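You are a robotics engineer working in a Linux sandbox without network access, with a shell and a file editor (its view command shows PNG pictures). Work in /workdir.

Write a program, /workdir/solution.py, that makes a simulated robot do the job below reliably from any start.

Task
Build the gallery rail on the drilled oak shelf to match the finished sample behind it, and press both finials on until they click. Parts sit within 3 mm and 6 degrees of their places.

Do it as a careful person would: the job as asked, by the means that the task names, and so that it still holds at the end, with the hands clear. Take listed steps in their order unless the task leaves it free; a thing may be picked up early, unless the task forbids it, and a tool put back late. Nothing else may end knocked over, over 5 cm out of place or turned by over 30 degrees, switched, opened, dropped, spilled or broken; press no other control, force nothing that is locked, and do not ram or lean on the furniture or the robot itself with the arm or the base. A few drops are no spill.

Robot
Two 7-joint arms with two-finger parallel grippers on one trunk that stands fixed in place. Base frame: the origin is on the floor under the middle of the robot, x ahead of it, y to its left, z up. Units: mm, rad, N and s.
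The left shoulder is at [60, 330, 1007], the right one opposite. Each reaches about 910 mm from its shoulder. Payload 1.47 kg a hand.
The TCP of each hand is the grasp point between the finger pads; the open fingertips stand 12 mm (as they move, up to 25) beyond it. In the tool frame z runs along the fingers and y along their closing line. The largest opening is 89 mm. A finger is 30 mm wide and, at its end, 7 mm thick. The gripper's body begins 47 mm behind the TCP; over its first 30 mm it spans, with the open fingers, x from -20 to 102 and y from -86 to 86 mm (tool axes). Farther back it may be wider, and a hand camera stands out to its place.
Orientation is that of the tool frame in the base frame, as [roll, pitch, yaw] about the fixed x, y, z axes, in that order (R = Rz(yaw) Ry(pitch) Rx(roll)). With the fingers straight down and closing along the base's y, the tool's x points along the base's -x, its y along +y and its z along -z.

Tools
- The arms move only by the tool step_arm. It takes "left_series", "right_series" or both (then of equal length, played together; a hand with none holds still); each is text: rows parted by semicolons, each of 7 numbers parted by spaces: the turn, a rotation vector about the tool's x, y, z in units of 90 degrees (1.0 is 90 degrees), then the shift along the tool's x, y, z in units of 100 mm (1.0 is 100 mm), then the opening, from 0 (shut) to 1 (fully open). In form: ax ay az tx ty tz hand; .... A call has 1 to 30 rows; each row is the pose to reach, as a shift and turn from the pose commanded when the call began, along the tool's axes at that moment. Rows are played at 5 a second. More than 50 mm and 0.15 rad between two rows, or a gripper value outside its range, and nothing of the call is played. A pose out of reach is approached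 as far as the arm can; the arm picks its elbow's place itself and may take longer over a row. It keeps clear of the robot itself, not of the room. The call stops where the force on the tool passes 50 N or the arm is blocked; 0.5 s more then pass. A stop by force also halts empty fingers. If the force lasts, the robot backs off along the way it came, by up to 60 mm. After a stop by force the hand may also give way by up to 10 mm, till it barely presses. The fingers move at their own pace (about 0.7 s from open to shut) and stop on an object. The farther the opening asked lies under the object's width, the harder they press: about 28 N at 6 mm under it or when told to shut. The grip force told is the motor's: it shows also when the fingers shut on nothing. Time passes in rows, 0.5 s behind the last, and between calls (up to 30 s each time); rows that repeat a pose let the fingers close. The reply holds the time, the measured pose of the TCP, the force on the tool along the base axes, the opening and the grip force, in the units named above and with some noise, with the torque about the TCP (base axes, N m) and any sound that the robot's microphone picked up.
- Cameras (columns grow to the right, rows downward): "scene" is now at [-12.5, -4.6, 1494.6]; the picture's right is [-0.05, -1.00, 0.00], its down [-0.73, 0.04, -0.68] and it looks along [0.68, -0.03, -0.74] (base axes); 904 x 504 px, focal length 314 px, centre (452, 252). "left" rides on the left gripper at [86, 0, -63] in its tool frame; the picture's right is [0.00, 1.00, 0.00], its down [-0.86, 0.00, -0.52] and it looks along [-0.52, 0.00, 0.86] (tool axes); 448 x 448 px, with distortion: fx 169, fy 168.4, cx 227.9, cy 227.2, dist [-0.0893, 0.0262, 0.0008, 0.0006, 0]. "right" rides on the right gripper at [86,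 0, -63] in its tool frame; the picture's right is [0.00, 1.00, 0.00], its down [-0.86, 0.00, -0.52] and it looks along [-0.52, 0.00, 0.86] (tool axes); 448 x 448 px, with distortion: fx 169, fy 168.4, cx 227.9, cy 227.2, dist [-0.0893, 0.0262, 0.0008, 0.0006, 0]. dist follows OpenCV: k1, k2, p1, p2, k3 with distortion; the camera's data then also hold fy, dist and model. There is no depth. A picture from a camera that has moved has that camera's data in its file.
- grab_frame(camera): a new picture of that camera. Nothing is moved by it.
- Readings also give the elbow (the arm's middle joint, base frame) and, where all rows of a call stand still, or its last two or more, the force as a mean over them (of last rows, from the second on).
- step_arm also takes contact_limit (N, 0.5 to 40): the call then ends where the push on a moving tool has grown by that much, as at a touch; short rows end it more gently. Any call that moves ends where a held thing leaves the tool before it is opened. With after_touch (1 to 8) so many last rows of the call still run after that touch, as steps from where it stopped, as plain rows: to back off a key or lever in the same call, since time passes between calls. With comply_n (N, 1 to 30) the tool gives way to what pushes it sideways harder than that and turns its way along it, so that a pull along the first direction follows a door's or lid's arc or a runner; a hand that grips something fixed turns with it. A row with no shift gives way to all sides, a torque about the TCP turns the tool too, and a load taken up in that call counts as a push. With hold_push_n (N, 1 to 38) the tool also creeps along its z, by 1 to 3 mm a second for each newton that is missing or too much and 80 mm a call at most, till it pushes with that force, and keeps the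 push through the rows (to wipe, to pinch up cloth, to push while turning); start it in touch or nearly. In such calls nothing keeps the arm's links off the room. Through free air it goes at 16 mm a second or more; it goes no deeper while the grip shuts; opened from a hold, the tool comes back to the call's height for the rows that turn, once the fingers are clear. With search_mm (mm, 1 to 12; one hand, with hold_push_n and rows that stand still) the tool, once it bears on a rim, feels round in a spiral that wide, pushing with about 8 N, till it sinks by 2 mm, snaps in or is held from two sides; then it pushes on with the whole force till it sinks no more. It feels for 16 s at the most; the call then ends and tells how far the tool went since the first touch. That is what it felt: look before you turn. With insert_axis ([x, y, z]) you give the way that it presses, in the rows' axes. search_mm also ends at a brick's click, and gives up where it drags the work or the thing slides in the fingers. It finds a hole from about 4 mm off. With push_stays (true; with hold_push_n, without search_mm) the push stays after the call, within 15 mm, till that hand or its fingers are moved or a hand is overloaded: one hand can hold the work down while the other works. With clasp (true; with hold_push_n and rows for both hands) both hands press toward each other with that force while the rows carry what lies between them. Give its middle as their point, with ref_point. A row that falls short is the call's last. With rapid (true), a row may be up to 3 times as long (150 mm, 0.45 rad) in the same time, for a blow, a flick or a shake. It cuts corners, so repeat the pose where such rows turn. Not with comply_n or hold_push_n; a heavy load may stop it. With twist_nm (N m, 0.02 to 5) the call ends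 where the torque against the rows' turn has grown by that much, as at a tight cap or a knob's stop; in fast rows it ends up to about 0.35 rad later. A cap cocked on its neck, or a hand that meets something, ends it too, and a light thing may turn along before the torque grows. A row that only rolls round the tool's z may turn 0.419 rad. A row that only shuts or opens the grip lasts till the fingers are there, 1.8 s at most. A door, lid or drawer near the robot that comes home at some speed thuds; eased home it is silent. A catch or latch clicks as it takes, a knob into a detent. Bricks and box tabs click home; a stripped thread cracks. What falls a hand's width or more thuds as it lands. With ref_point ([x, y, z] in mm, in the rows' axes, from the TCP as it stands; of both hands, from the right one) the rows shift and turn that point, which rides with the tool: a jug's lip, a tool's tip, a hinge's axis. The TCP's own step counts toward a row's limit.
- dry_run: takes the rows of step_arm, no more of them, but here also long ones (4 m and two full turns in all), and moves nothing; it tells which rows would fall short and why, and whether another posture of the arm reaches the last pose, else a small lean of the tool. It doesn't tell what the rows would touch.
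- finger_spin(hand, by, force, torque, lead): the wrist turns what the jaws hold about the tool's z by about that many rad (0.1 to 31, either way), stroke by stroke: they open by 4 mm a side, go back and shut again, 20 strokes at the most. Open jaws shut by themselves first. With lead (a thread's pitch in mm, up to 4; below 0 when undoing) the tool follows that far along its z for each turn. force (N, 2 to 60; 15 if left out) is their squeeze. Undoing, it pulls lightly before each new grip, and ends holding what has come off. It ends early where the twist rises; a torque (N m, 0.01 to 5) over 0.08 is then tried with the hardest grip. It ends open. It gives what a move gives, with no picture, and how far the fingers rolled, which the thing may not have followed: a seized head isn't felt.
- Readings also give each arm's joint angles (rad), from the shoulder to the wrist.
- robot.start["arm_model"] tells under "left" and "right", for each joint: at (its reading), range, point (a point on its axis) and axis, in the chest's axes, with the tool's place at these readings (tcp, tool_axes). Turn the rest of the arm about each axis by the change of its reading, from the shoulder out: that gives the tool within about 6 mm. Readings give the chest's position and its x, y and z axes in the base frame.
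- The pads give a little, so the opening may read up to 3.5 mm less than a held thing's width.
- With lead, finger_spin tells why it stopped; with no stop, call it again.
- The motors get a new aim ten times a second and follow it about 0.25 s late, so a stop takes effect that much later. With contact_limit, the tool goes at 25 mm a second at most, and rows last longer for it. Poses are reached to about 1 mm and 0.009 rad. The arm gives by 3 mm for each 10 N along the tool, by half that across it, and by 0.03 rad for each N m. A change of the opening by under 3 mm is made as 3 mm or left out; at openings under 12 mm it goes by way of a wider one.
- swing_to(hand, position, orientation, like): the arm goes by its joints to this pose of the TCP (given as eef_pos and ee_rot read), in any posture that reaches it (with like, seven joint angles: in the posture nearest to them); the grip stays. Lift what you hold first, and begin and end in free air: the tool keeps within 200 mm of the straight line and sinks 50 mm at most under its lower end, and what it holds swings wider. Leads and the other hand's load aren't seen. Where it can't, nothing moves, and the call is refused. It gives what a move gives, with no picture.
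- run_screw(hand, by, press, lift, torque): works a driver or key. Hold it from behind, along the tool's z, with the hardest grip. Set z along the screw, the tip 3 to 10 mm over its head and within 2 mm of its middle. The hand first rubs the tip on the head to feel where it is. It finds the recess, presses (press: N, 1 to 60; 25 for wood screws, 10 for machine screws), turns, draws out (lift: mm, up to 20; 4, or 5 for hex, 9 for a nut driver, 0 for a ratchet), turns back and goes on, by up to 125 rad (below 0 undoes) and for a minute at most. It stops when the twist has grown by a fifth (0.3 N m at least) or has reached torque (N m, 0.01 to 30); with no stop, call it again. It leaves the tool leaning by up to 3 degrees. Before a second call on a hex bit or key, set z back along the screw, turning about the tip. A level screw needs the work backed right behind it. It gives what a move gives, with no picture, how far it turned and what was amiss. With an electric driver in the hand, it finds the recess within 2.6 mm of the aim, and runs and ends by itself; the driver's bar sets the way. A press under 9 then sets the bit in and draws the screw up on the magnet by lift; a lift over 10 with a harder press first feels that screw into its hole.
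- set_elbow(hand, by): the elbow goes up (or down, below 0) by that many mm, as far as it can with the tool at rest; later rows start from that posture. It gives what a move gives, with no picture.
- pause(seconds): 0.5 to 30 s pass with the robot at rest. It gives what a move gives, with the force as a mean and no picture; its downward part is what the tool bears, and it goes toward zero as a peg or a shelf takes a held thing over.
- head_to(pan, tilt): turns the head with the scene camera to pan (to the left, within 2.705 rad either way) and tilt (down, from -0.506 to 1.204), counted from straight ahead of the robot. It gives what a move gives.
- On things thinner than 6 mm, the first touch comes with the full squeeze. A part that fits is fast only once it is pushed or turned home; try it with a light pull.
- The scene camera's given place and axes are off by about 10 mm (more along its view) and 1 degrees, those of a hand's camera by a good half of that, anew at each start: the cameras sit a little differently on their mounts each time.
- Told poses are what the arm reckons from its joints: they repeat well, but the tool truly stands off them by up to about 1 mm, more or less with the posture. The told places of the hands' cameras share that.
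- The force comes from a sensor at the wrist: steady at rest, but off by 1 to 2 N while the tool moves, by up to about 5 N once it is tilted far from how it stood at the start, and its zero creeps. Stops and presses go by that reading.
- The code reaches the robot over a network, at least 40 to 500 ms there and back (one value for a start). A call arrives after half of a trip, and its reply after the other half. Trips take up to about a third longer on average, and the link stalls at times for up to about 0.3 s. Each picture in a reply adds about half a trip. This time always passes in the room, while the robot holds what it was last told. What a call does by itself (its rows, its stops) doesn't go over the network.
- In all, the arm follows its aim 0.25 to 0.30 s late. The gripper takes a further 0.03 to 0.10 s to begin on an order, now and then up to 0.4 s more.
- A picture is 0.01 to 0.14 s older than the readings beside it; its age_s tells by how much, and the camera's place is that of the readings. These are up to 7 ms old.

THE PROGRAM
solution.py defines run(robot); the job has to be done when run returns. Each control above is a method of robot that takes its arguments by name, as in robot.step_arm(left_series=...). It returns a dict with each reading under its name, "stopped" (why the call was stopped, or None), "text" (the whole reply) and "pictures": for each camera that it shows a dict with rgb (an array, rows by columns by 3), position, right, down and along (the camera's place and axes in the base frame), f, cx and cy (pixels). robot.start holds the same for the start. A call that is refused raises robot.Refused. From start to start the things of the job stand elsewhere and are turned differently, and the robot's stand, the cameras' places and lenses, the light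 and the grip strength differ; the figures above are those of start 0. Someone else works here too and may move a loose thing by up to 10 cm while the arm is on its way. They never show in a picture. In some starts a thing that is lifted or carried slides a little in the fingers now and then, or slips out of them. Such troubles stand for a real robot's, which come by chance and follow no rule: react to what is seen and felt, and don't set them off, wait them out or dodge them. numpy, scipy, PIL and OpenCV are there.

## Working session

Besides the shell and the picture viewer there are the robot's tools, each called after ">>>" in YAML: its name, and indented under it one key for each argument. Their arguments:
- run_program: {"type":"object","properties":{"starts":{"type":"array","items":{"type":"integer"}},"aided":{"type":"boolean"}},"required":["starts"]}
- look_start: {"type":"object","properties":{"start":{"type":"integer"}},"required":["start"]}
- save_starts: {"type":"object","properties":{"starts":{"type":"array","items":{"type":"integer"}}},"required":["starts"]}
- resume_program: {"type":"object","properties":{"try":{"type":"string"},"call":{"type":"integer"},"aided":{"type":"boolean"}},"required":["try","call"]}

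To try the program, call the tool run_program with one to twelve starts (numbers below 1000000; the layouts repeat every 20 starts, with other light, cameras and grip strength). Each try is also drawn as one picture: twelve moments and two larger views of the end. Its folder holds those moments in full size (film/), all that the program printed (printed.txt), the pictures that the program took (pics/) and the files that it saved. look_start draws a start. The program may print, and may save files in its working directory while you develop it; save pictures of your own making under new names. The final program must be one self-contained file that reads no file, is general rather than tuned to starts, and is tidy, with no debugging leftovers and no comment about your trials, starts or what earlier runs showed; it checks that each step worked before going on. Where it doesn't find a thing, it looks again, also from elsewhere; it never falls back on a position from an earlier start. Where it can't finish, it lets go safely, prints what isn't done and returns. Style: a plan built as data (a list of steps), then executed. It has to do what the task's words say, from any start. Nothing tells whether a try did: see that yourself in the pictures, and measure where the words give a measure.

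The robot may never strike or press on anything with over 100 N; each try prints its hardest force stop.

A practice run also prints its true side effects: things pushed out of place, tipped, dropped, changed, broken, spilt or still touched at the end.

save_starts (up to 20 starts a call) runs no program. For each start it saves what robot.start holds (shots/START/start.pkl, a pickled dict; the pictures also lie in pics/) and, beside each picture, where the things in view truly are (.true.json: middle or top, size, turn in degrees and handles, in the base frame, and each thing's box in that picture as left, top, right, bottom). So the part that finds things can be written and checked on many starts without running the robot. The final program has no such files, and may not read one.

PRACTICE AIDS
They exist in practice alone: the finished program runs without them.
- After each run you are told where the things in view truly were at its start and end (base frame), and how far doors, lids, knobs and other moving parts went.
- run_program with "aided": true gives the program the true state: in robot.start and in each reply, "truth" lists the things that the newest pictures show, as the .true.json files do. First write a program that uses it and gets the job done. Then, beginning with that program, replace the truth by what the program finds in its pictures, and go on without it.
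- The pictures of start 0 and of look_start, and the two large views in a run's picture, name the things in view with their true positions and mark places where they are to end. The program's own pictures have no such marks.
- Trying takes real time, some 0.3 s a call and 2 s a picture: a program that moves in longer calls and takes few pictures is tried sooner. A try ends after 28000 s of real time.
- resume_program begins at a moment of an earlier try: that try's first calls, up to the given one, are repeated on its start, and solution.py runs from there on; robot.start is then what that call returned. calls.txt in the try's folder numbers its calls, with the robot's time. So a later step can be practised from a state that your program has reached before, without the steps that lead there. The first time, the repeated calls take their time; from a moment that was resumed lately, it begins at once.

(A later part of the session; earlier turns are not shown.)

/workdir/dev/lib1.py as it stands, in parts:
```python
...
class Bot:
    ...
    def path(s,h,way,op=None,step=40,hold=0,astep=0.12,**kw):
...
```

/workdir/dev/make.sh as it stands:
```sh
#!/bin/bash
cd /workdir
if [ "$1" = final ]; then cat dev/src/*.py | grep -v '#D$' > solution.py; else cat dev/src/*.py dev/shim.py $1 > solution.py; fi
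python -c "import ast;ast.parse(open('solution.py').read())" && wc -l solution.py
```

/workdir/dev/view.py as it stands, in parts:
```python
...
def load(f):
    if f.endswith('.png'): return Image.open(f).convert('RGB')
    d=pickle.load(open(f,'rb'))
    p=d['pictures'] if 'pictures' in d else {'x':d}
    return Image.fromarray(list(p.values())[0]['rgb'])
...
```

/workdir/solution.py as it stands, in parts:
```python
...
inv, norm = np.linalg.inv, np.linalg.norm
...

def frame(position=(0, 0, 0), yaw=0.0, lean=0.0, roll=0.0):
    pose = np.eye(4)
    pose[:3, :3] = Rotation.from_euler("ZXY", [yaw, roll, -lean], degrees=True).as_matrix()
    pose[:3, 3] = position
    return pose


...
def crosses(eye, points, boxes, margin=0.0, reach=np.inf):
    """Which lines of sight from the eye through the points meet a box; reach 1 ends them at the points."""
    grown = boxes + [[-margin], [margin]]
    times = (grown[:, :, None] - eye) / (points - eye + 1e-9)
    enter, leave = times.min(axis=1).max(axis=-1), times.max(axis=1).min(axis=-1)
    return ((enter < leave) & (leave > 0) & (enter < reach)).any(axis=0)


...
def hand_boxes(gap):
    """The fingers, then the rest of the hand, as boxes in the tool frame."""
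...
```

View /workdir/dev/v.png

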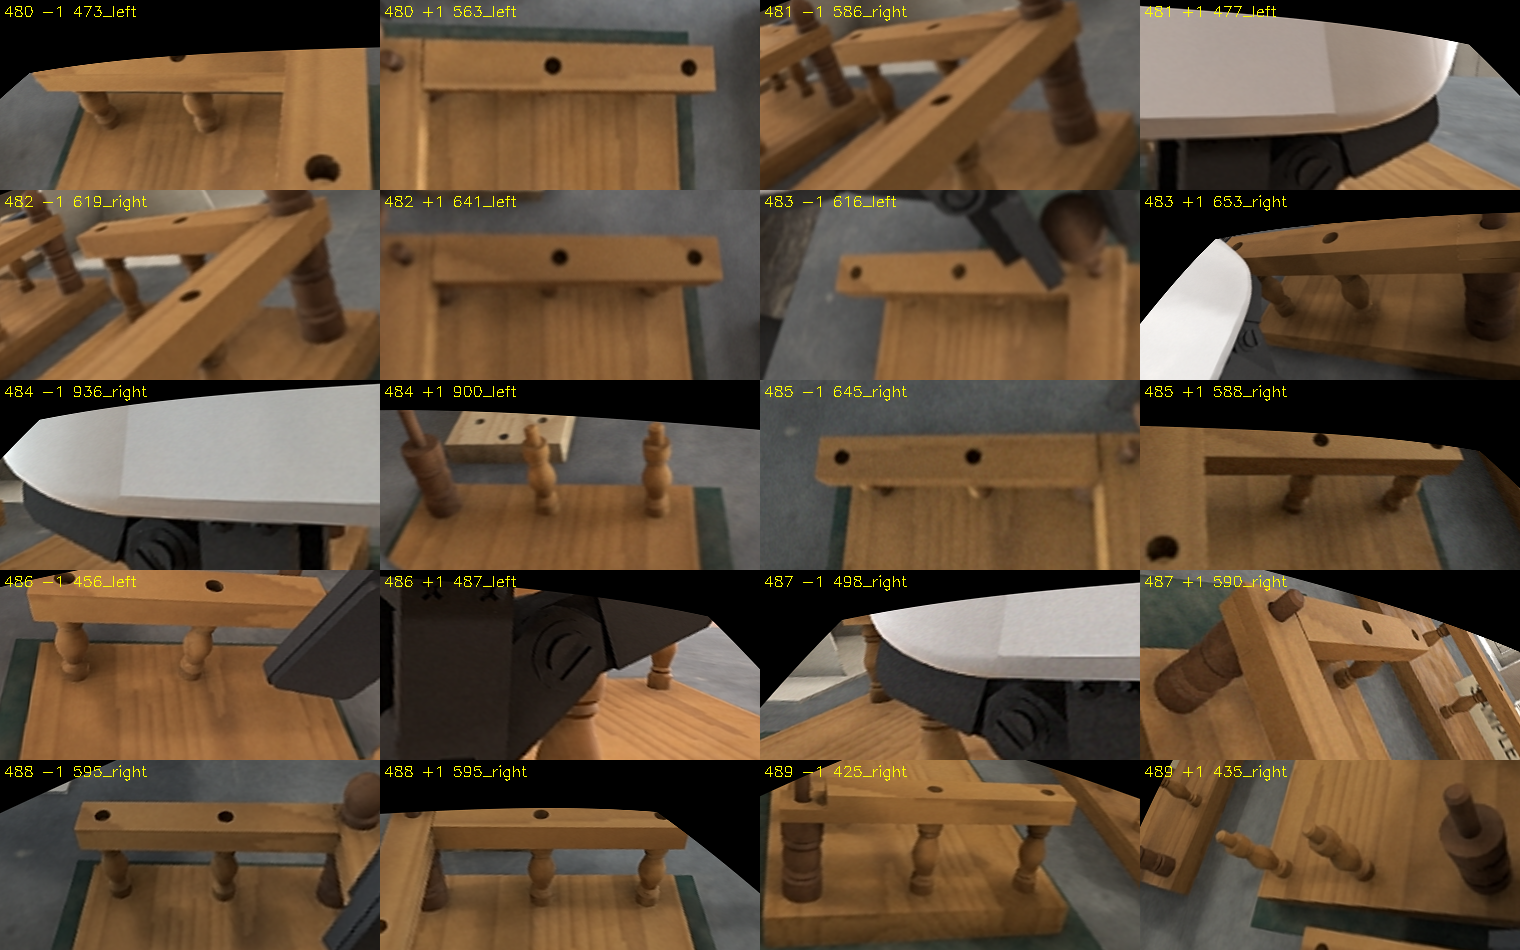

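```bash
cd /workdir; cat > dev/sides.py <<'EOF'
import sys,glob,json,re,os
import numpy as np, cv2
sys.path.insert(0,'/workdir')
import solution as S
# usage: sides.py prefix N start:x,y,yaw,side ...
prefix,N=sys.argv[1],int(sys.argv[2]); tiles=[]
def proj(j,P):
    d=P-np.array(j['position']); c=np.stack([d@j['right'],d@j['down'],d@j['along']],-1)
    x,y=c[...,0]/c[...,2],c[...,1]/c[...,2]; k1,k2=j['dist'][:2]; r=x*x+y*y; s=1+r*(k1+r*k2)
    return np.stack([j['f']*x*s+j['cx'],j['fy']*y*s+j['cy']],-1),c
M=np.array([[0,1,0],[-.856,0,-.517],[-.517,0,.856]]); E=np.array([86,0,-63.])
for a in sys.argv[3:]:
    s,v=a.split(':'); x,y,t,side=map(float,v.split(',')); t=np.radians(t+90)
    R=np.array([[np.cos(t),-np.sin(t),0],[np.sin(t),np.cos(t),0],[0,0,1]]); o=np.array([x,y,761.])
    fs=sorted(glob.glob(f'{prefix}_start{s}/pics/*.json'),key=lambda f:int(os.path.basename(f).split('_')[0]))
    fs=[f for f in fs if 'scene' not in f][-30:]
    c=o+R@[10,180*side,25]; found=[]
    for i,f in enumerate(fs):
        j=json.load(open(f)); p,cc=proj(j,np.array([c+R@[dx,0,-12] for dx in(-10,50)]))
        if (cc[:,2]<0).any() or (p<10).any() or (p>438).any(): continue
        if S.crosses(E,cc@M+E,S.hand_boxes(40)[:9],3).any(): continue
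        d=c-np.array(j['position']); n=np.linalg.norm(d)
        found.append((min(abs(d@R[:,1])/n,0.6)/n**0.5*(1+i/30),f,j))
    found=sorted(found,key=lambda e:-e[0])[:N]
    for _,f,j in found:
        d=c-np.array(j['position']); d/=np.linalg.norm(d); r=R[:,0]-d*(d@R[:,0]); r/=np.linalg.norm(r); dn=np.cross(d,r)
        if dn[2]>0: dn,r=-dn,-r
        u,w=np.meshgrid(np.linspace(-100,100,340),np.linspace(-50,50,170))
        p,_=proj(j,c+u[...,None]*r+w[...,None]*dn)
        im=cv2.remap(cv2.imread(f[:-5]+'.png'),np.float32(p),None,cv2.INTER_CUBIC)
        cv2.putText(im,f'{s} {int(side):+d} '+os.path.basename(f)[:-5],(3,16),0,0.5,(0,255,255),1); tiles.append(im)
    tiles+=[np.zeros((170,340,3),np.uint8)]*(N-len(found))
while len(tiles)%4: tiles.append(tiles[0]*0)
cv2.imwrite('dev/v.png',np.vstack([np.hstack(tiles[i:i+4]) for i in range(0,len(tiles),4)]))
EOF
python dev/sides.py runs/045 4 481:745,90,-90,-1 482:745,90,-90,-1 484:745,-60,-90,-1 484:745,-60,-90,1 485:745,-10,-90,-1 487:718,-48,-96,-1; rm -rf __pycache__
awk '{print}' runs/045_start488/calls.txt | grep -n 'swing_to' | head -30 | tr '\n' ';'; ls runs/045_start488/pics | grep png | sort -n | tr '\n' ' '
```

```text
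2:2 4.5 s swing_to;4:4 8.4 s swing_to;18:18 33.2 s swing_to;87:87 163.9 s swing_to;383:383 602.3 s swing_to;422:422 664.2 s swing_to;477:477 754.1 s swing_to;527:527 826.8 s swing_to;532:532 839.8 s swing_to;544:544 857.1 s swing_to;554:554 876.5 s swing_to;610:610 959.7 s swing_to;626:626 983.0 s swing_to;000_left.png 000_right.png 000_scene.png 008_left.png 010_left.png 013_left.png 015_left.png 018_left.png 020_left.png 025_right.png 028_right.png 030_right.png 033_right.png 035_right.png 038_right.png 041_right.png 043_right.png 045_right.png 048_right.png 050_right.png 052_right.png 055_right.png 057_right.png 059_right.png 062_right.png 064_right.png 066_right.png 069_right.png 071_right.png 073_right.png 076_right.png 087_right.png 089_right.png 103_right.png 108_left.png 117_left.png 120_left.png 139_left.png 141_left.png 153_left.png 155_left.png 187_left.png 189_left.png 198_left.png 200_left.png 215_left.png 218_left.png 226_left.png 228_left.png 242_left.png 244_left.png 253_left.png 256_left.png 290_left.png 293_left.png 312_left.png 314_left.png 322_left.png 324_left.png 337_left.png 339_left.png 348_left.png 350_left.png 367_left.png 369_left.png 377_left.png 379_left.png 394_left.png 396_left.png 405_left.png 407_left.png 423_left.png 428_right.png 436_right.png 438_right.png 448_right.png 456_right.png 458_right.png 468_left.png 478_left.png 480_left.png 488_left.png 497_left.png 499_left.png 537_right.png 546_right.png 548_right.png 560_right.png 583_left.png 585_left.png 587_left.png 589_left.png 591_left.png 595_right.png 597_right.png 599_right.png 601_right.png 606_left.png 614_left.png 616_left.png 632_left.png 
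```

View /workdir/dev/v.png

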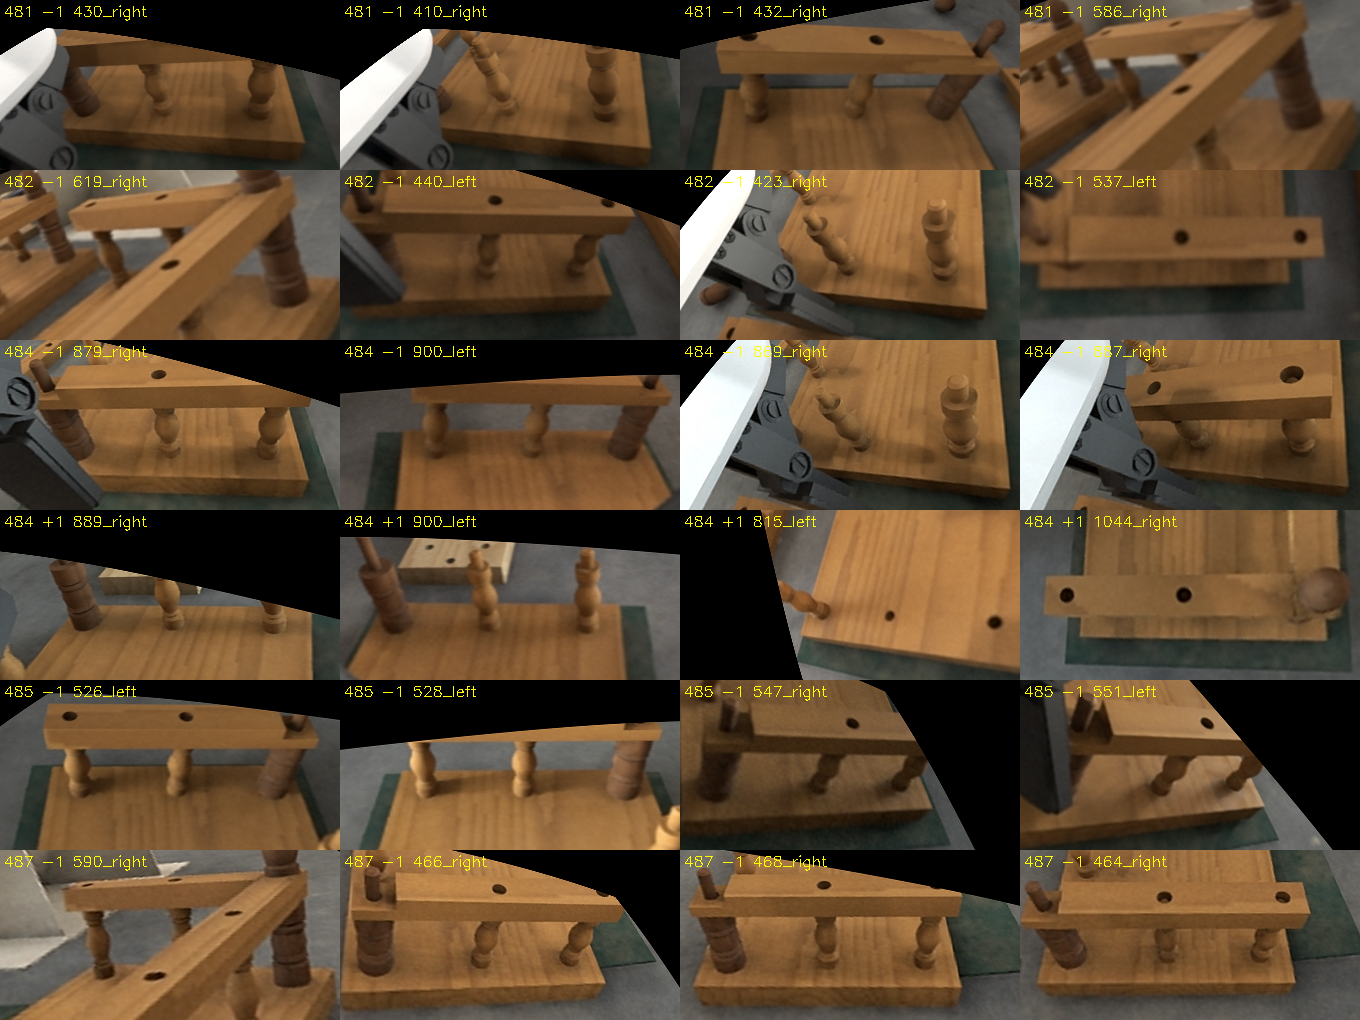

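```bash
cd /workdir; sed -n 525,600p runs/045_start488/calls.txt | tr '\n' ';'; ls runs/045_start488/film; python - <<'EOF'
import cv2,numpy as np,json
ims=[]
for n in ['537_right','546_right','548_right','560_right','583_left','606_left','614_left','616_left']:
    im=cv2.imread(f'/workdir/runs/045_start488/pics/{n}.png'); j=json.load(open(f'/workdir/runs/045_start488/pics/{n}.json'))
    print(n,j['position'],j['along']); im=cv2.resize(im,(360,360)); cv2.putText(im,n,(3,16),0,0.6,(0,255,255),1); ims.append(im)
cv2.imwrite('/workdir/dev/v.png',np.vstack([np.hstack(ims[:4]),np.hstack(ims[4:])]))
EOF
```

```text
525 822.3 s step_arm;526 824.1 s step_arm;527 826.8 s swing_to;528 833.4 s step_arm;529 834.8 s step_arm;530 835.7 s step_arm;531 836.7 s step_arm;532 839.8 s swing_to;533 844.6 s step_arm;534 844.6 s grab_frame;535 846.9 s step_arm;536 846.9 s grab_frame;537 849.5 s step_arm;538 849.6 s grab_frame;539 851.8 s step_arm;540 851.9 s grab_frame;541 854.7 s step_arm;542 854.8 s grab_frame;543 855.6 s step_arm;544 857.1 s swing_to;545 862.3 s step_arm;546 862.4 s grab_frame;547 864.6 s step_arm;548 864.6 s grab_frame;549 867.7 s step_arm;550 867.7 s grab_frame;551 870.5 s step_arm;552 870.6 s grab_frame;553 874.3 s step_arm;554 876.5 s swing_to;555 882.1 s step_arm;556 882.2 s grab_frame;557 883.8 s step_arm;558 885.0 s step_arm;559 886.0 s step_arm;560 887.5 s step_arm;561 889.3 s step_arm;562 890.3 s step_arm;563 896.0 s step_arm;564 896.0 s grab_frame;565 898.9 s step_arm;566 898.9 s grab_frame;567 900.2 s step_arm;568 901.2 s step_arm;569 903.5 s step_arm;570 904.7 s step_arm;571 905.7 s step_arm;572 907.1 s step_arm;573 908.2 s step_arm;574 909.2 s step_arm;575 910.7 s step_arm;576 911.9 s step_arm;577 913.8 s step_arm;578 915.0 s step_arm;579 916.6 s step_arm;580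 918.1 s step_arm;581 920.7 s step_arm;582 920.7 s grab_frame;583 924.8 s step_arm;584 925.7 s step_arm;585 926.9 s step_arm;586 928.0 s step_arm;587 929.2 s step_arm;588 930.4 s step_arm;589 931.6 s step_arm;590 932.8 s step_arm;591 934.0 s step_arm;592 935.1 s step_arm;593 936.3 s step_arm;594 937.5 s step_arm;595 938.5 s step_arm;596 939.8 s step_arm;597 943.7 s step_arm;598 944.5 s step_arm;599 945.5 s step_arm;600 946.7 s step_arm;00_0s.png
01_38s.png
02_76s.png
03_137s.png
04_194s.png
05_244s.png
06_338s.png
07_418s.png
08_574s.png
09_785s.png
10_882s.png
11_983s.png
537_right [667.6, -340.5, 903.2] [-0.321, 0.1748, -0.9308]
546_right [679.2, -148.2, 862.4] [-0.2364, -0.2734, -0.9324]
548_right [726.6, -136.5, 969.5] [-0.2352, -0.2709, -0.9334]
560_right [726.7, -135.5, 974.6] [-0.2311, -0.2728, -0.934]
583_left [742.0, 7.2, 979.4] [-0.1743, 0.0791, -0.9815]
606_left [557.5, -354.8, 919.0] [-0.0412, 0.0438, -0.9982]
614_left [673.3, 160.3, 884.6] [-0.0538, -0.0182, -0.9984]
616_left [721.4, 184.5, 987.8] [-0.053, -0.0177, -0.9984]
```

View /workdir/dev/v.png

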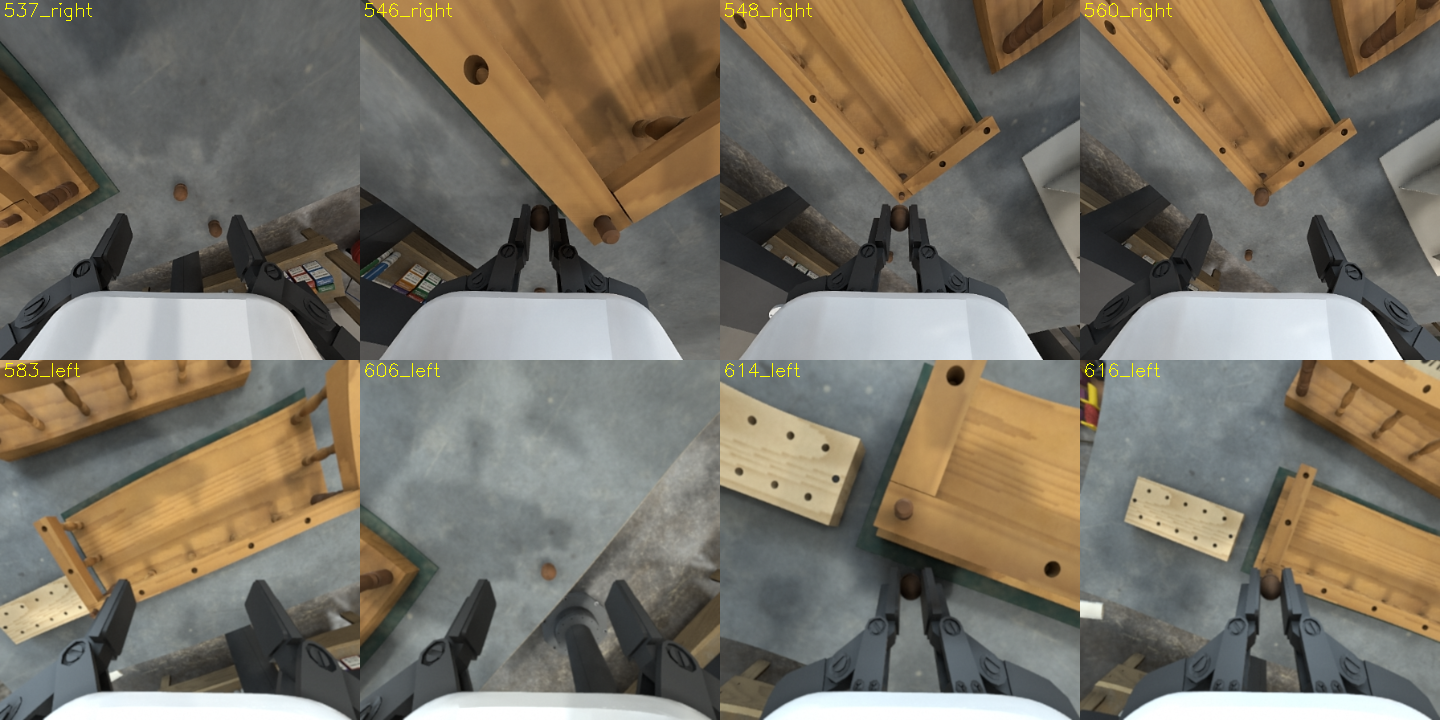

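```bash
cd /workdir; cp solution.py dev/final_e153.py; cat > solution.py <<'EOF'
def run(robot):
    print(robot.start["text"][:2500])
    print(robot.start["stopped"])
    print(robot.pause(seconds=1)["text"][:900])
EOF
```

```text
(no output)
```

>>> resume_program:
  try: "045_start488"
  call: 528

```text
start 488: the program ran to its end; ended at 835 s after 1 calls; force stops 0; side effects: none; picture: runs/046_start488/film.png
truly, at the start (base frame, mm): drilled oak shelf middle [745.0, -10.0, 751.0], turned -90.0 degrees; turned spindle middle [676.0, 371.0, 781.0], turned -90.0 degrees; turned spindle middle [676.0, 335.0, 781.0], turned -90.0 degrees; turned spindle middle [676.0, 299.0, 781.0], turned -90.0 degrees; turned spindle middle [676.0, 263.0, 781.0], turned -90.0 degrees; turned spindle middle [724.0, 371.0, 781.0], turned -90.0 degrees; turned spindle middle [724.0, 335.0, 781.0], turned -90.0 degrees; turned spindle middle [724.0, 299.0, 781.0], turned -90.0 degrees; turned spindle middle [724.0, 263.0, 781.0], turned -90.0 degrees; dark corner post middle [676.0, 407.0, 788.0], turned -90.0 degrees; short top rail middle [716.0, -287.0, 747.0], turned -95.0 degrees; dark corner post middle [724.0, 407.0, 788.0], turned -90.0 degrees; short top rail middle [738.0, -386.0, 747.0], turned -104.0 degrees; long top rail middle [579.0, -50.0, 747.0], turned -94.0 degrees; dark finial middle [607.0, -307.0, 752.0], turned -98.0 degrees; dark finial middle [530.0, -323.0, 752.0], turned -58.0 degrees
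truly, at the end (base frame, mm): drilled oak shelf middle [745.0, -10.0, 751.0], turned -90.0 degrees; turned spindle middle [683.0, -118.0, 784.0], turned -178.0 degrees; turned spindle middle [805.0, -190.0, 784.0], turned -100.0 degrees; turned spindle middle [745.0, -190.0, 784.0], turned 171.0 degrees; short top rail middle [745.0, -190.0, 814.0], turned -90.0 degrees; short top rail middle [745.0, 170.0, 814.0], turned -90.0 degrees; long top rail middle [683.0, -10.0, 814.0], turned -90.0 degrees; dark finial middle [530.0, -323.0, 752.0], turned -58.0 degrees
time: 833.4
left_eef_pos: [527.7, -319.9, 833.8]
left_ee_rot: [3.137, -0.499, -1.019]
left_ft_force: [0.3, 0.3, 1.1]
left_wrist_torque: [0.04, 0.06, -0.03]
left_opening: 88.7
left_grasp_force: 0.1
left_joint angles: [0.7, 1.087, 0.435, 1.018, -0.49, 0.621, 0.131]
left_elbow: [260.9, 132.0, 1101.0]
right_eef_pos: [430.8, -449.0, 986.7]
right_ee_rot: [3.138, -0.002, 0.0]
right_ft_force: [0.6, -0.2, 1.2]
right_wrist_torque: [0.03, 0.08, -0.01]
right_opening: 29.6
right_grasp_force: 0.1
right_joint angles: [-0.297, -0.283, -0.012, 2.276, -0.005, 1.147, -0.305]
right_elbow: [29.8, -321.0, 1302.8]
left joints allow a turn about the tool's z of: [3.316, -3.316]
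chest position: [0.0, 0.3, 1006.8]
chest axes: [[1.0, 0.0, 0.0], [0.0, 1.0, 0.0], [0.0, 0.0, 1.0]]
head pan, tilt: [-0.019, 0.824]
None
time: 834.9
left_eef_pos: [527.7, -319.8, 833.4]
left_ee_rot: [3.136, -0.497, -1.02]
left_ft_force: [0.3, 0.5, 1.3]
left_mean force: [0.22, 0.5, 1.2]
left_wrist_torque: [0.01, 0.08, -0.03]
left_opening: 88.7
left_grasp_force: 0.0
left_joint angles: [0.7, 1.087, 0.433, 1.018, -0.49, 0.621, 0.131]
left_elbow: [260.9, 132.0, 1101.0]
right_eef_pos: [430.8, -448.9, 986.7]
right_ee_rot: [3.138, -0.002, 0.0]
right_ft_force: [0.5, -0.2, 0.9]
right_mean force: [0.49, -0.28, 1.17]
right_wrist_torque: [0.04, 0.06, -0.01]
right_opening: 29.6
right_grasp_force: 0.1
right_joint angles: [-0.297, -0.283, -0.012, 2.276, -0.005, 1.147, -0.305]
right_elbow: [29.8, -321.0, 1302.8]
chest position: [0.0, 0.3, 1006.8]
chest axes: [[1.0, 0.0, 0.0], [0.0, 1.0, 0.0], [0.0, 0.0, 1.0]]
head pan, tilt: [-0.019, 0.824]
```

```bash
cd /workdir; dev/make.sh final; md5sum solution.py dev/final_e153.py
```

```text
1920 solution.py
e15371214354e14061486d1625ed5085  solution.py
e15371214354e14061486d1625ed5085  dev/final_e153.py
```

```bash
cd /workdir; md5sum solution.py dev/final_e153.py runs/045_start480/solution.py
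```

```text
e15371214354e14061486d1625ed5085  solution.py
e15371214354e14061486d1625ed5085  dev/final_e153.py
e15371214354e14061486d1625ed5085  runs/045_start480/solution.py
```

>>> run_program:
  starts: [490,491,492,493,494,495,496,497,498,499]

```text
start 490: the program ran to its end; ended at 1122 s after 657 calls; force stops 0; side effects: none; picture: runs/047_start490/film.png
truly, at the start (base frame, mm): drilled oak shelf middle [762.0, 59.0, 751.0], turned 83.0 degrees; turned spindle middle [676.0, 421.0, 781.0], turned -90.0 degrees; turned spindle middle [676.0, 385.0, 781.0], turned -90.0 degrees; turned spindle middle [676.0, 349.0, 781.0], turned -90.0 degrees; turned spindle middle [676.0, 313.0, 781.0], turned -90.0 degrees; turned spindle middle [724.0, 421.0, 781.0], turned -90.0 degrees; turned spindle middle [724.0, 385.0, 781.0], turned -90.0 degrees; turned spindle middle [724.0, 349.0, 781.0], turned -90.0 degrees; turned spindle middle [724.0, 313.0, 781.0], turned -90.0 degrees; dark corner post middle [676.0, 457.0, 788.0], turned -90.0 degrees; short top rail middle [741.0, -253.0, 747.0], turned -102.0 degrees; dark corner post middle [724.0, 457.0, 788.0], turned -90.0 degrees; short top rail middle [704.0, -343.0, 747.0], turned -95.0 degrees; long top rail middle [570.0, 107.0, 747.0], turned -93.0 degrees; dark finial middle [586.0, -249.0, 752.0], turned -66.0 degrees; dark finial middle [547.0, -208.0, 752.0], turned -105.0 degrees
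truly, at the end (base frame, mm): drilled oak shelf middle [737.0, 62.0, 751.0], turned 83.0 degrees; turned spindle middle [803.0, 90.0, 784.0], turned -148.0 degrees; turned spindle middle [700.0, 248.0, 784.0], turned 1.0 degrees; turned spindle middle [655.0, -109.0, 784.0], turned -176.0 degrees; turned spindle middle [759.0, 241.0, 784.0], turned -110.0 degrees; turned spindle middle [812.0, 161.0, 784.0], turned -156.0 degrees; turned spindle middle [794.0, 18.0, 784.0], turned -165.0 degrees; turned spindle middle [785.0, -53.0, 784.0], turned -166.0 degrees; short top rail middle [715.0, -117.0, 814.0], turned 83.0 degrees; dark corner post middle [821.0, 233.0, 791.0], turned -176.0 degrees; short top rail middle [759.0, 241.0, 814.0], turned 83.0 degrees; long top rail middle [798.0, 54.0, 814.0], turned -97.0 degrees; dark finial middle [821.0, 233.0, 833.0], turned -49.0 degrees; dark finial middle [776.0, -124.0, 833.0], turned -128.0 degrees
Mishap: the spindle slipped out of the fingers.
Mishap: the short rail slipped out of the fingers.

start 491: the program ran to its end; ended at 1095 s after 627 calls; force stops 0; side effects: none; picture: runs/047_start491/film.png
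truly, at the start (base frame, mm): drilled oak shelf middle [745.0, -10.0, 751.0], turned -90.0 degrees; turned spindle middle [676.0, 371.0, 781.0], turned -90.0 degrees; turned spindle middle [676.0, 335.0, 781.0], turned -90.0 degrees; turned spindle middle [676.0, 299.0, 781.0], turned -90.0 degrees; turned spindle middle [676.0, 263.0, 781.0], turned -90.0 degrees; turned spindle middle [724.0, 371.0, 781.0], turned -90.0 degrees; turned spindle middle [724.0, 335.0, 781.0], turned -90.0 degrees; turned spindle middle [724.0, 299.0, 781.0], turned -90.0 degrees; turned spindle middle [724.0, 263.0, 781.0], turned -90.0 degrees; dark corner post middle [676.0, 407.0, 788.0], turned -90.0 degrees; short top rail middle [698.0, -268.0, 747.0], turned -99.0 degrees; dark corner post middle [724.0, 407.0, 788.0], turned -90.0 degrees; short top rail middle [760.0, -395.0, 747.0], turned -104.0 degrees; long top rail middle [554.0, -18.0, 747.0], turned -86.0 degrees; dark finial middle [560.0, -272.0, 752.0], turned -64.0 degrees; dark finial middle [654.0, -387.0, 749.0], turned -135.0 degrees
truly, at the end (base frame, mm): drilled oak shelf middle [745.0, -10.0, 751.0], turned -90.0 degrees; turned spindle middle [683.0, 26.0, 784.0], turned -119.0 degrees; turned spindle middle [683.0, -46.0, 784.0], turned -168.0 degrees; turned spindle middle [683.0, -118.0, 784.0], turned -178.0 degrees; turned spindle middle [745.0, 170.0, 784.0], turned -160.0 degrees; turned spindle middle [805.0, 170.0, 784.0], turned -146.0 degrees; turned spindle middle [683.0, 98.0, 784.0], turned -158.0 degrees; dark corner post middle [683.0, -190.0, 791.0], turned -78.0 degrees; short top rail middle [745.0, 170.0, 814.0], turned -90.0 degrees; dark corner post middle [683.0, 170.0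, 791.0], turned -110.0 degrees; short top rail middle [745.0, -190.0, 814.0], turned -90.0 degrees; long top rail middle [683.0, -10.0, 814.0], turned -90.0 degrees; dark finial middle [683.0, -190.0, 833.0], turned -77.0 degrees; dark finial middle [683.0, 170.0, 833.0], turned 131.0 degrees
Mishap: the finial is not where it was.

start 492: the program ran to its end; ended at 981 s after 574 calls; force stops 0; side effects: none; picture: runs/047_start492/film.png
truly, at the start (base frame, mm): drilled oak shelf middle [745.0, -60.0, 751.0], turned -90.0 degrees; turned spindle middle [676.0, 321.0, 781.0], turned -90.0 degrees; turned spindle middle [676.0, 285.0, 781.0], turned -90.0 degrees; turned spindle middle [676.0, 249.0, 781.0], turned -90.0 degrees; turned spindle middle [676.0, 213.0, 781.0], turned -90.0 degrees; turned spindle middle [724.0, 321.0, 781.0], turned -90.0 degrees; turned spindle middle [724.0, 285.0, 781.0], turned -90.0 degrees; turned spindle middle [724.0, 249.0, 781.0], turned -90.0 degrees; turned spindle middle [724.0, 213.0, 781.0], turned -90.0 degrees; dark corner post middle [676.0, 357.0, 788.0], turned -90.0 degrees; short top rail middle [729.0, -355.0, 747.0], turned -89.0 degrees; dark corner post middle [724.0, 357.0, 788.0], turned -90.0 degrees; short top rail middle [744.0, -434.0, 747.0], turned -100.0 degrees; long top rail middle [571.0, 13.0, 747.0], turned -98.0 degrees; dark finial middle [616.0, -241.0, 752.0], turned -77.0 degrees; dark finial middle [574.0, -308.0, 749.0], turned -23.0 degrees
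truly, at the end (base frame, mm): drilled oak shelf middle [745.0, -60.0, 751.0], turned -90.0 degrees; turned spindle middle [683.0, -168.0, 784.0], turned -70.0 degrees; turned spindle middle [683.0, -96.0, 784.0], turned -120.0 degrees; turned spindle middle [745.0, 120.0, 784.0], turned -169.0 degrees; turned spindle middle [805.0, 120.0, 784.0], turned -160.0 degrees; turned spindle middle [683.0, 48.0, 784.0], turned -50.0 degrees; turned spindle middle [683.0, -24.0, 784.0], turned -60.0 degrees; dark corner post middle [683.0, -240.0, 791.0], turned -78.0 degrees; short top rail middle [745.0, 120.0, 814.0], turned -90.0 degrees; dark corner post middle [683.0, 120.0, 791.0], turned -110.0 degrees; short top rail middle [745.0, -240.0, 814.0], turned -90.0 degrees; long top rail middle [683.0, -60.0, 814.0], turned -90.0 degrees; dark finial middle [683.0, -240.0, 833.0], turned -66.0 degrees; dark finial middle [683.0, 120.0, 833.0], turned 118.0 degrees

start 493: the program ran to its end; ended at 1221 s after 618 calls; force stops 0; side effects: none; picture: runs/047_start493/film.png
truly, at the start (base frame, mm): drilled oak shelf middle [745.0, 40.0, 751.0], turned -90.0 degrees; turned spindle middle [676.0, 421.0, 781.0], turned -90.0 degrees; turned spindle middle [676.0, 385.0, 781.0], turned -90.0 degrees; turned spindle middle [676.0, 349.0, 781.0], turned -90.0 degrees; turned spindle middle [676.0, 313.0, 781.0], turned -90.0 degrees; turned spindle middle [724.0, 421.0, 781.0], turned -90.0 degrees; turned spindle middle [724.0, 385.0, 781.0], turned -90.0 degrees; turned spindle middle [724.0, 349.0, 781.0], turned -90.0 degrees; turned spindle middle [724.0, 313.0, 781.0], turned -90.0 degrees; dark corner post middle [676.0, 457.0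, 788.0], turned -90.0 degrees; short top rail middle [704.0, -258.0, 747.0], turned -97.0 degrees; dark corner post middle [724.0, 457.0, 788.0], turned -90.0 degrees; short top rail middle [709.0, -326.0, 747.0], turned -104.0 degrees; long top rail middle [572.0, 68.0, 747.0], turned -95.0 degrees; dark finial middle [530.0, -236.0, 752.0], turned -122.0 degrees; dark finial middle [602.0, -252.0, 749.0], turned 62.0 degrees
truly, at the end (base frame, mm): drilled oak shelf middle [745.0, 40.0, 751.0], turned -90.0 degrees; turned spindle middle [745.0, 220.0, 784.0], turned -160.0 degrees; turned spindle middle [805.0, 220.0, 784.0], turned -149.0 degrees; turned spindle middle [683.0, -68.0, 784.0], turned -168.0 degrees; turned spindle middle [683.0, 148.0, 784.0], turned -158.0 degrees; turned spindle middle [683.0, 76.0, 784.0], turned -158.0 degrees; turned spindle middle [683.0, 4.0, 784.0], turned -169.0 degrees; dark corner post middle [683.0, 220.0, 791.0], turned -109.0 degrees; short top rail middle [745.0, 220.0, 814.0], turned -90.0 degrees; dark corner post middle [683.0, -140.0, 791.0], turned -119.0 degrees; short top rail middle [745.0, -140.0, 814.0], turned -90.0 degrees; long top rail middle [683.0, 40.0, 814.0], turned -90.0 degrees; dark finial middle [683.0, -140.0, 833.0], turned -100.0 degrees; dark finial middle [683.0, 220.0, 833.0], turned 123.0 degrees

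start 494: the program ran to its end; ended at 1254 s after 710 calls; force stops 0; side effects: none; picture: runs/047_start494/film.png
truly, at the start (base frame, mm): drilled oak shelf middle [767.0, 3.0, 751.0], turned 100.0 degrees; turned spindle middle [676.0, 371.0, 781.0], turned -90.0 degrees; turned spindle middle [676.0, 335.0, 781.0], turned -90.0 degrees; turned spindle middle [676.0, 299.0, 781.0], turned -90.0 degrees; turned spindle middle [676.0, 263.0, 781.0], turned -90.0 degrees; turned spindle middle [724.0, 371.0, 781.0], turned -90.0 degrees; turned spindle middle [724.0, 335.0, 781.0], turned -90.0 degrees; turned spindle middle [724.0, 299.0, 781.0], turned -90.0 degrees; turned spindle middle [724.0, 263.0, 781.0], turned -90.0 degrees; dark corner post middle [676.0, 407.0, 788.0], turned -90.0 degrees; short top rail middle [749.0, -309.0, 747.0], turned -92.0 degrees; dark corner post middle [724.0, 407.0, 788.0], turned -90.0 degrees; short top rail middle [725.0, -376.0, 747.0], turned -91.0 degrees; long top rail middle [564.0, -8.0, 747.0], turned -98.0 degrees; dark finial middle [595.0, -256.0, 752.0], turned -71.0 degrees; dark finial middle [580.0, -339.0, 752.0], turned -121.0 degrees
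truly, at the end (base frame, mm): drilled oak shelf middle [739.0, -10.0, 751.0], turned 109.0 degrees; turned spindle middle [810.0, -24.0, 784.0], turned -60.0 degrees; turned spindle middle [833.0, -93.0, 784.0], turned -171.0 degrees; turned spindle middle [787.0, 44.0, 784.0], turned -161.0 degrees; turned spindle middle [740.0, -200.0, 784.0], turned -101.0 degrees; turned spindle middle [763.0, 112.0, 784.0], turned -160.0 degrees; turned spindle middle [682.0, 161.0, 784.0], turned -150.0 degrees; turned spindle middle [625.0, 141.0, 784.0], turned -51.0 degrees; dark corner post middle [855.0, -161.0, 791.0], turned 168.0 degrees; short top rail middle [682.0, 161.0, 814.0], turned 109.0 degrees; dark corner post middle [741.0, 180.0, 791.0], turned -113.0 degrees; short top rail middle [797.0, -181.0, 814.0], turned 109.0 degrees; long top rail middle [798.0, 10.0, 814.0], turned -71.0 degrees; dark finial middle [741.0, 180.0, 833.0], turned -66.0 degrees; dark finial middle [855.0, -161.0, 833.0], turned -61.0 degrees
Mishap: the spindle slipped out of the fingers.

start 495: the program ran to its end; ended at 1264 s after 682 calls; force stops 0; side effects: none; picture: runs/047_start495/film.png
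truly, at the start (base frame, mm): drilled oak shelf middle [755.0, 97.0, 751.0], turned -89.0 degrees; turned spindle middle [676.0, 471.0, 781.0], turned -90.0 degrees; turned spindle middle [676.0, 435.0, 781.0], turned -90.0 degrees; turned spindle middle [676.0, 399.0, 781.0], turned -90.0 degrees; turned spindle middle [676.0, 363.0, 781.0], turned -90.0 degrees; turned spindle middle [724.0, 471.0, 781.0], turned -90.0 degrees; turned spindle middle [724.0, 435.0, 781.0], turned -90.0 degrees; turned spindle middle [724.0, 399.0, 781.0], turned -90.0 degrees; turned spindle middle [724.0, 363.0, 781.0], turned -90.0 degrees; dark corner post middle [676.0, 507.0, 788.0], turned -90.0 degrees; short top rail middle [744.0, -197.0, 747.0], turned -75.0 degrees; dark corner post middle [724.0, 507.0, 788.0], turned -90.0 degrees; short top rail middle [724.0, -281.0, 747.0], turned -72.0 degrees; long top rail middle [560.0, 93.0, 747.0], turned -100.0 degrees; dark finial middle [598.0, -180.0, 749.0], turned -134.0 degrees; dark finial middle [566.0, -235.0, 752.0], turned -95.0 degrees
truly, at the end (base frame, mm): drilled oak shelf middle [755.0, 97.0, 751.0], turned -89.0 degrees; turned spindle middle [811.0, 279.0, 784.0], turned -110.0 degrees; turned spindle middle [691.0, 204.0, 784.0], turned -145.0 degrees; turned spindle middle [692.0, 132.0, 784.0], turned -158.0 degrees; turned spindle middle [694.0, 60.0, 784.0], turned -158.0 degrees; turned spindle middle [751.0, 277.0, 784.0], turned -159.0 degrees; turned spindle middle [695.0, -12.0, 784.0], turned -168.0 degrees; dark corner post middle [696.0, -84.0, 791.0], turned -65.0 degrees; short top rail middle [758.0, -83.0, 814.0], turned -89.0 degrees; dark corner post middle [689.0, 276.0, 791.0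], turned -109.0 degrees; short top rail middle [751.0, 278.0, 814.0], turned -88.0 degrees; long top rail middle [693.0, 96.0, 814.0], turned -89.0 degrees; dark finial middle [689.0, 276.0, 833.0], turned 106.0 degrees; dark finial middle [696.0, -84.0, 833.0], turned -72.0 degrees
Mishap: the short rail slipped out of the fingers.

start 496: the program ran to its end; ended at 1124 s after 663 calls; force stops 0; side effects: none; picture: runs/047_start496/film.png
truly, at the start (base frame, mm): drilled oak shelf middle [745.0, -10.0, 751.0], turned -90.0 degrees; turned spindle middle [676.0, 371.0, 781.0], turned -90.0 degrees; turned spindle middle [676.0, 335.0, 781.0], turned -90.0 degrees; turned spindle middle [676.0, 299.0, 781.0], turned -90.0 degrees; turned spindle middle [676.0, 263.0, 781.0], turned -90.0 degrees; turned spindle middle [724.0, 371.0, 781.0], turned -90.0 degrees; turned spindle middle [724.0, 335.0, 781.0], turned -90.0 degrees; turned spindle middle [724.0, 299.0, 781.0], turned -90.0 degrees; turned spindle middle [724.0, 263.0, 781.0], turned -90.0 degrees; dark corner post middle [676.0, 407.0, 788.0], turned -90.0 degrees; short top rail middle [766.0, -270.0, 747.0], turned -94.0 degrees; dark corner post middle [724.0, 407.0, 788.0], turned -90.0 degrees; short top rail middle [710.0, -369.0, 747.0], turned -120.0 degrees; long top rail middle [547.0, 13.0, 747.0], turned -94.0 degrees; dark finial middle [529.0, -223.0, 752.0], turned -102.0 degrees; dark finial middle [597.0, -378.0, 749.0], turned -146.0 degrees
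truly, at the end (base frame, mm): drilled oak shelf middle [745.0, -10.0, 751.0], turned -90.0 degrees; turned spindle middle [683.0, -46.0, 784.0], turned -120.0 degrees; turned spindle middle [745.0, 170.0, 784.0], turned -67.0 degrees; turned spindle middle [683.0, -118.0, 784.0], turned -175.0 degrees; turned spindle middle [805.0, 170.0, 784.0], turned -160.0 degrees; turned spindle middle [683.0, 98.0, 784.0], turned -167.0 degrees; turned spindle middle [683.0, 26.0, 784.0], turned -169.0 degrees; dark corner post middle [683.0, -190.0, 791.0], turned -79.0 degrees; short top rail middle [745.0, -190.0, 814.0], turned -90.0 degrees; dark corner post middle [683.0, 170.0, 791.0], turned -110.0 degrees; short top rail middle [745.0, 170.0, 814.0], turned -90.0 degrees; long top rail middle [683.0, -10.0, 814.0], turned -90.0 degrees; dark finial middle [683.0, -190.0, 833.0], turned -134.0 degrees; dark finial middle [683.0, 170.0, 833.0], turned 126.0 degrees
Mishap: the spindle slipped out of the fingers.
Mishap: the spindle slipped out of the fingers.

start 497: the program ran to its end; ended at 1254 s after 631 calls; force stops 0; side effects: none; picture: runs/047_start497/film.png
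truly, at the start (base frame, mm): drilled oak shelf middle [745.0, 40.0, 751.0], turned -90.0 degrees; turned spindle middle [676.0, 421.0, 781.0], turned -90.0 degrees; turned spindle middle [676.0, 385.0, 781.0], turned -90.0 degrees; turned spindle middle [676.0, 349.0, 781.0], turned -90.0 degrees; turned spindle middle [676.0, 313.0, 781.0], turned -90.0 degrees; turned spindle middle [724.0, 421.0, 781.0], turned -90.0 degrees; turned spindle middle [724.0, 385.0, 781.0], turned -90.0 degrees; turned spindle middle [724.0, 349.0, 781.0], turned -90.0 degrees; turned spindle middle [724.0, 313.0, 781.0], turned -90.0 degrees; dark corner post middle [676.0, 457.0, 788.0], turned -90.0 degrees; short top rail middle [723.0, -244.0, 747.0], turned -79.0 degrees; dark corner post middle [724.0, 457.0, 788.0], turned -90.0 degrees; short top rail middle [720.0, -326.0, 747.0], turned -73.0 degrees; long top rail middle [595.0, 153.0, 747.0], turned -102.0 degrees; dark finial middle [541.0, -156.0, 749.0], turned 74.0 degrees; dark finial middle [533.0, -213.0, 752.0], turned -92.0 degrees
truly, at the end (base frame, mm): drilled oak shelf middle [745.0, 40.0, 751.0], turned -90.0 degrees; turned spindle middle [745.0, 220.0, 784.0], turned -160.0 degrees; turned spindle middle [805.0, 220.0, 784.0], turned -148.0 degrees; turned spindle middle [683.0, -68.0, 784.0], turned -169.0 degrees; turned spindle middle [683.0, 148.0, 784.0], turned -160.0 degrees; turned spindle middle [683.0, 76.0, 784.0], turned -159.0 degrees; turned spindle middle [683.0, 4.0, 784.0], turned -169.0 degrees; dark corner post middle [683.0, 220.0, 791.0], turned -110.0 degrees; short top rail middle [745.0, -140.0, 814.0], turned -90.0 degrees; dark corner post middle [683.0, -140.0, 791.0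], turned -120.0 degrees; short top rail middle [745.0, 220.0, 814.0], turned -90.0 degrees; long top rail middle [683.0, 40.0, 814.0], turned -90.0 degrees; dark finial middle [683.0, 220.0, 833.0], turned -154.0 degrees; dark finial middle [683.0, -140.0, 833.0], turned -71.0 degrees

start 498: the program ran to its end; ended at 1047 s after 581 calls; force stops 0; side effects: none; picture: runs/047_start498/film.png
truly, at the start (base frame, mm): drilled oak shelf middle [745.0, -60.0, 751.0], turned -90.0 degrees; turned spindle middle [676.0, 321.0, 781.0], turned -90.0 degrees; turned spindle middle [676.0, 285.0, 781.0], turned -90.0 degrees; turned spindle middle [676.0, 249.0, 781.0], turned -90.0 degrees; turned spindle middle [676.0, 213.0, 781.0], turned -90.0 degrees; turned spindle middle [724.0, 321.0, 781.0], turned -90.0 degrees; turned spindle middle [724.0, 285.0, 781.0], turned -90.0 degrees; turned spindle middle [724.0, 249.0, 781.0], turned -90.0 degrees; turned spindle middle [724.0, 213.0, 781.0], turned -90.0 degrees; dark corner post middle [676.0, 357.0, 788.0], turned -90.0 degrees; short top rail middle [717.0, -336.0, 747.0], turned -69.0 degrees; dark corner post middle [724.0, 357.0, 788.0], turned -90.0 degrees; short top rail middle [770.0, -422.0, 747.0], turned -96.0 degrees; long top rail middle [589.0, -18.0, 747.0], turned -91.0 degrees; dark finial middle [538.0, -353.0, 749.0], turned -4.0 degrees; dark finial middle [609.0, -376.0, 749.0], turned 28.0 degrees
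truly, at the end (base frame, mm): drilled oak shelf middle [745.0, -60.0, 751.0], turned -90.0 degrees; turned spindle middle [683.0, -168.0, 784.0], turned -70.0 degrees; turned spindle middle [683.0, -96.0, 784.0], turned -120.0 degrees; turned spindle middle [805.0, -240.0, 784.0], turned -109.0 degrees; turned spindle middle [745.0, 120.0, 784.0], turned -170.0 degrees; turned spindle middle [805.0, 120.0, 784.0], turned -159.0 degrees; turned spindle middle [683.0, 48.0, 784.0], turned -50.0 degrees; turned spindle middle [683.0, -24.0, 784.0], turned -60.0 degrees; dark corner post middle [683.0, -240.0, 791.0], turned -77.0 degrees; short top rail middle [745.0, 120.0, 814.0], turned -90.0 degrees; dark corner post middle [683.0, 120.0, 791.0], turned -110.0 degrees; short top rail middle [745.0, -240.0, 814.0], turned -90.0 degrees; long top rail middle [683.0, -60.0, 814.0], turned -90.0 degrees; dark finial middle [683.0, 120.0, 833.0], turned 104.0 degrees; dark finial middle [683.0, -240.0, 833.0], turned 161.0 degrees

start 499: the program ran to its end; ended at 1172 s after 690 calls; force stops 0; side effects: none; picture: runs/047_start499/film.png
truly, at the start (base frame, mm): drilled oak shelf middle [745.0, -10.0, 751.0], turned -90.0 degrees; turned spindle middle [676.0, 371.0, 781.0], turned -90.0 degrees; turned spindle middle [676.0, 335.0, 781.0], turned -90.0 degrees; turned spindle middle [676.0, 299.0, 781.0], turned -90.0 degrees; turned spindle middle [676.0, 263.0, 781.0], turned -90.0 degrees; turned spindle middle [724.0, 371.0, 781.0], turned -90.0 degrees; turned spindle middle [724.0, 335.0, 781.0], turned -90.0 degrees; turned spindle middle [724.0, 299.0, 781.0], turned -90.0 degrees; turned spindle middle [724.0, 263.0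, 781.0], turned -90.0 degrees; dark corner post middle [676.0, 407.0, 788.0], turned -90.0 degrees; short top rail middle [754.0, -284.0, 747.0], turned -94.0 degrees; dark corner post middle [724.0, 407.0, 788.0], turned -90.0 degrees; short top rail middle [707.0, -367.0, 747.0], turned -70.0 degrees; long top rail middle [572.0, -16.0, 747.0], turned 93.0 degrees; dark finial middle [555.0, -323.0, 752.0], turned -65.0 degrees; dark finial middle [539.0, -269.0, 752.0], turned -61.0 degrees
truly, at the end (base frame, mm): drilled oak shelf middle [745.0, -10.0, 751.0], turned -90.0 degrees; turned spindle middle [683.0, 26.0, 784.0], turned -121.0 degrees; turned spindle middle [683.0, -46.0, 784.0], turned -169.0 degrees; turned spindle middle [683.0, -118.0, 784.0], turned -179.0 degrees; turned spindle middle [805.0, 170.0, 784.0], turned -145.0 degrees; turned spindle middle [745.0, 170.0, 784.0], turned -95.0 degrees; turned spindle middle [683.0, 98.0, 784.0], turned -159.0 degrees; dark corner post middle [683.0, -190.0, 791.0], turned -78.0 degrees; short top rail middle [745.0, -190.0, 814.0], turned -90.0 degrees; dark corner post middle [683.0, 170.0, 791.0], turned -111.0 degrees; short top rail middle [745.0, 170.0, 814.0], turned -90.0 degrees; long top rail middle [683.0, -10.0, 814.0], turned 90.0 degrees; dark finial middle [683.0, -190.0, 833.0], turned -63.0 degrees; dark finial middle [683.0, 170.0, 833.0], turned -41.0 degrees
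Mishap: the spindle slipped out of the fingers.
```

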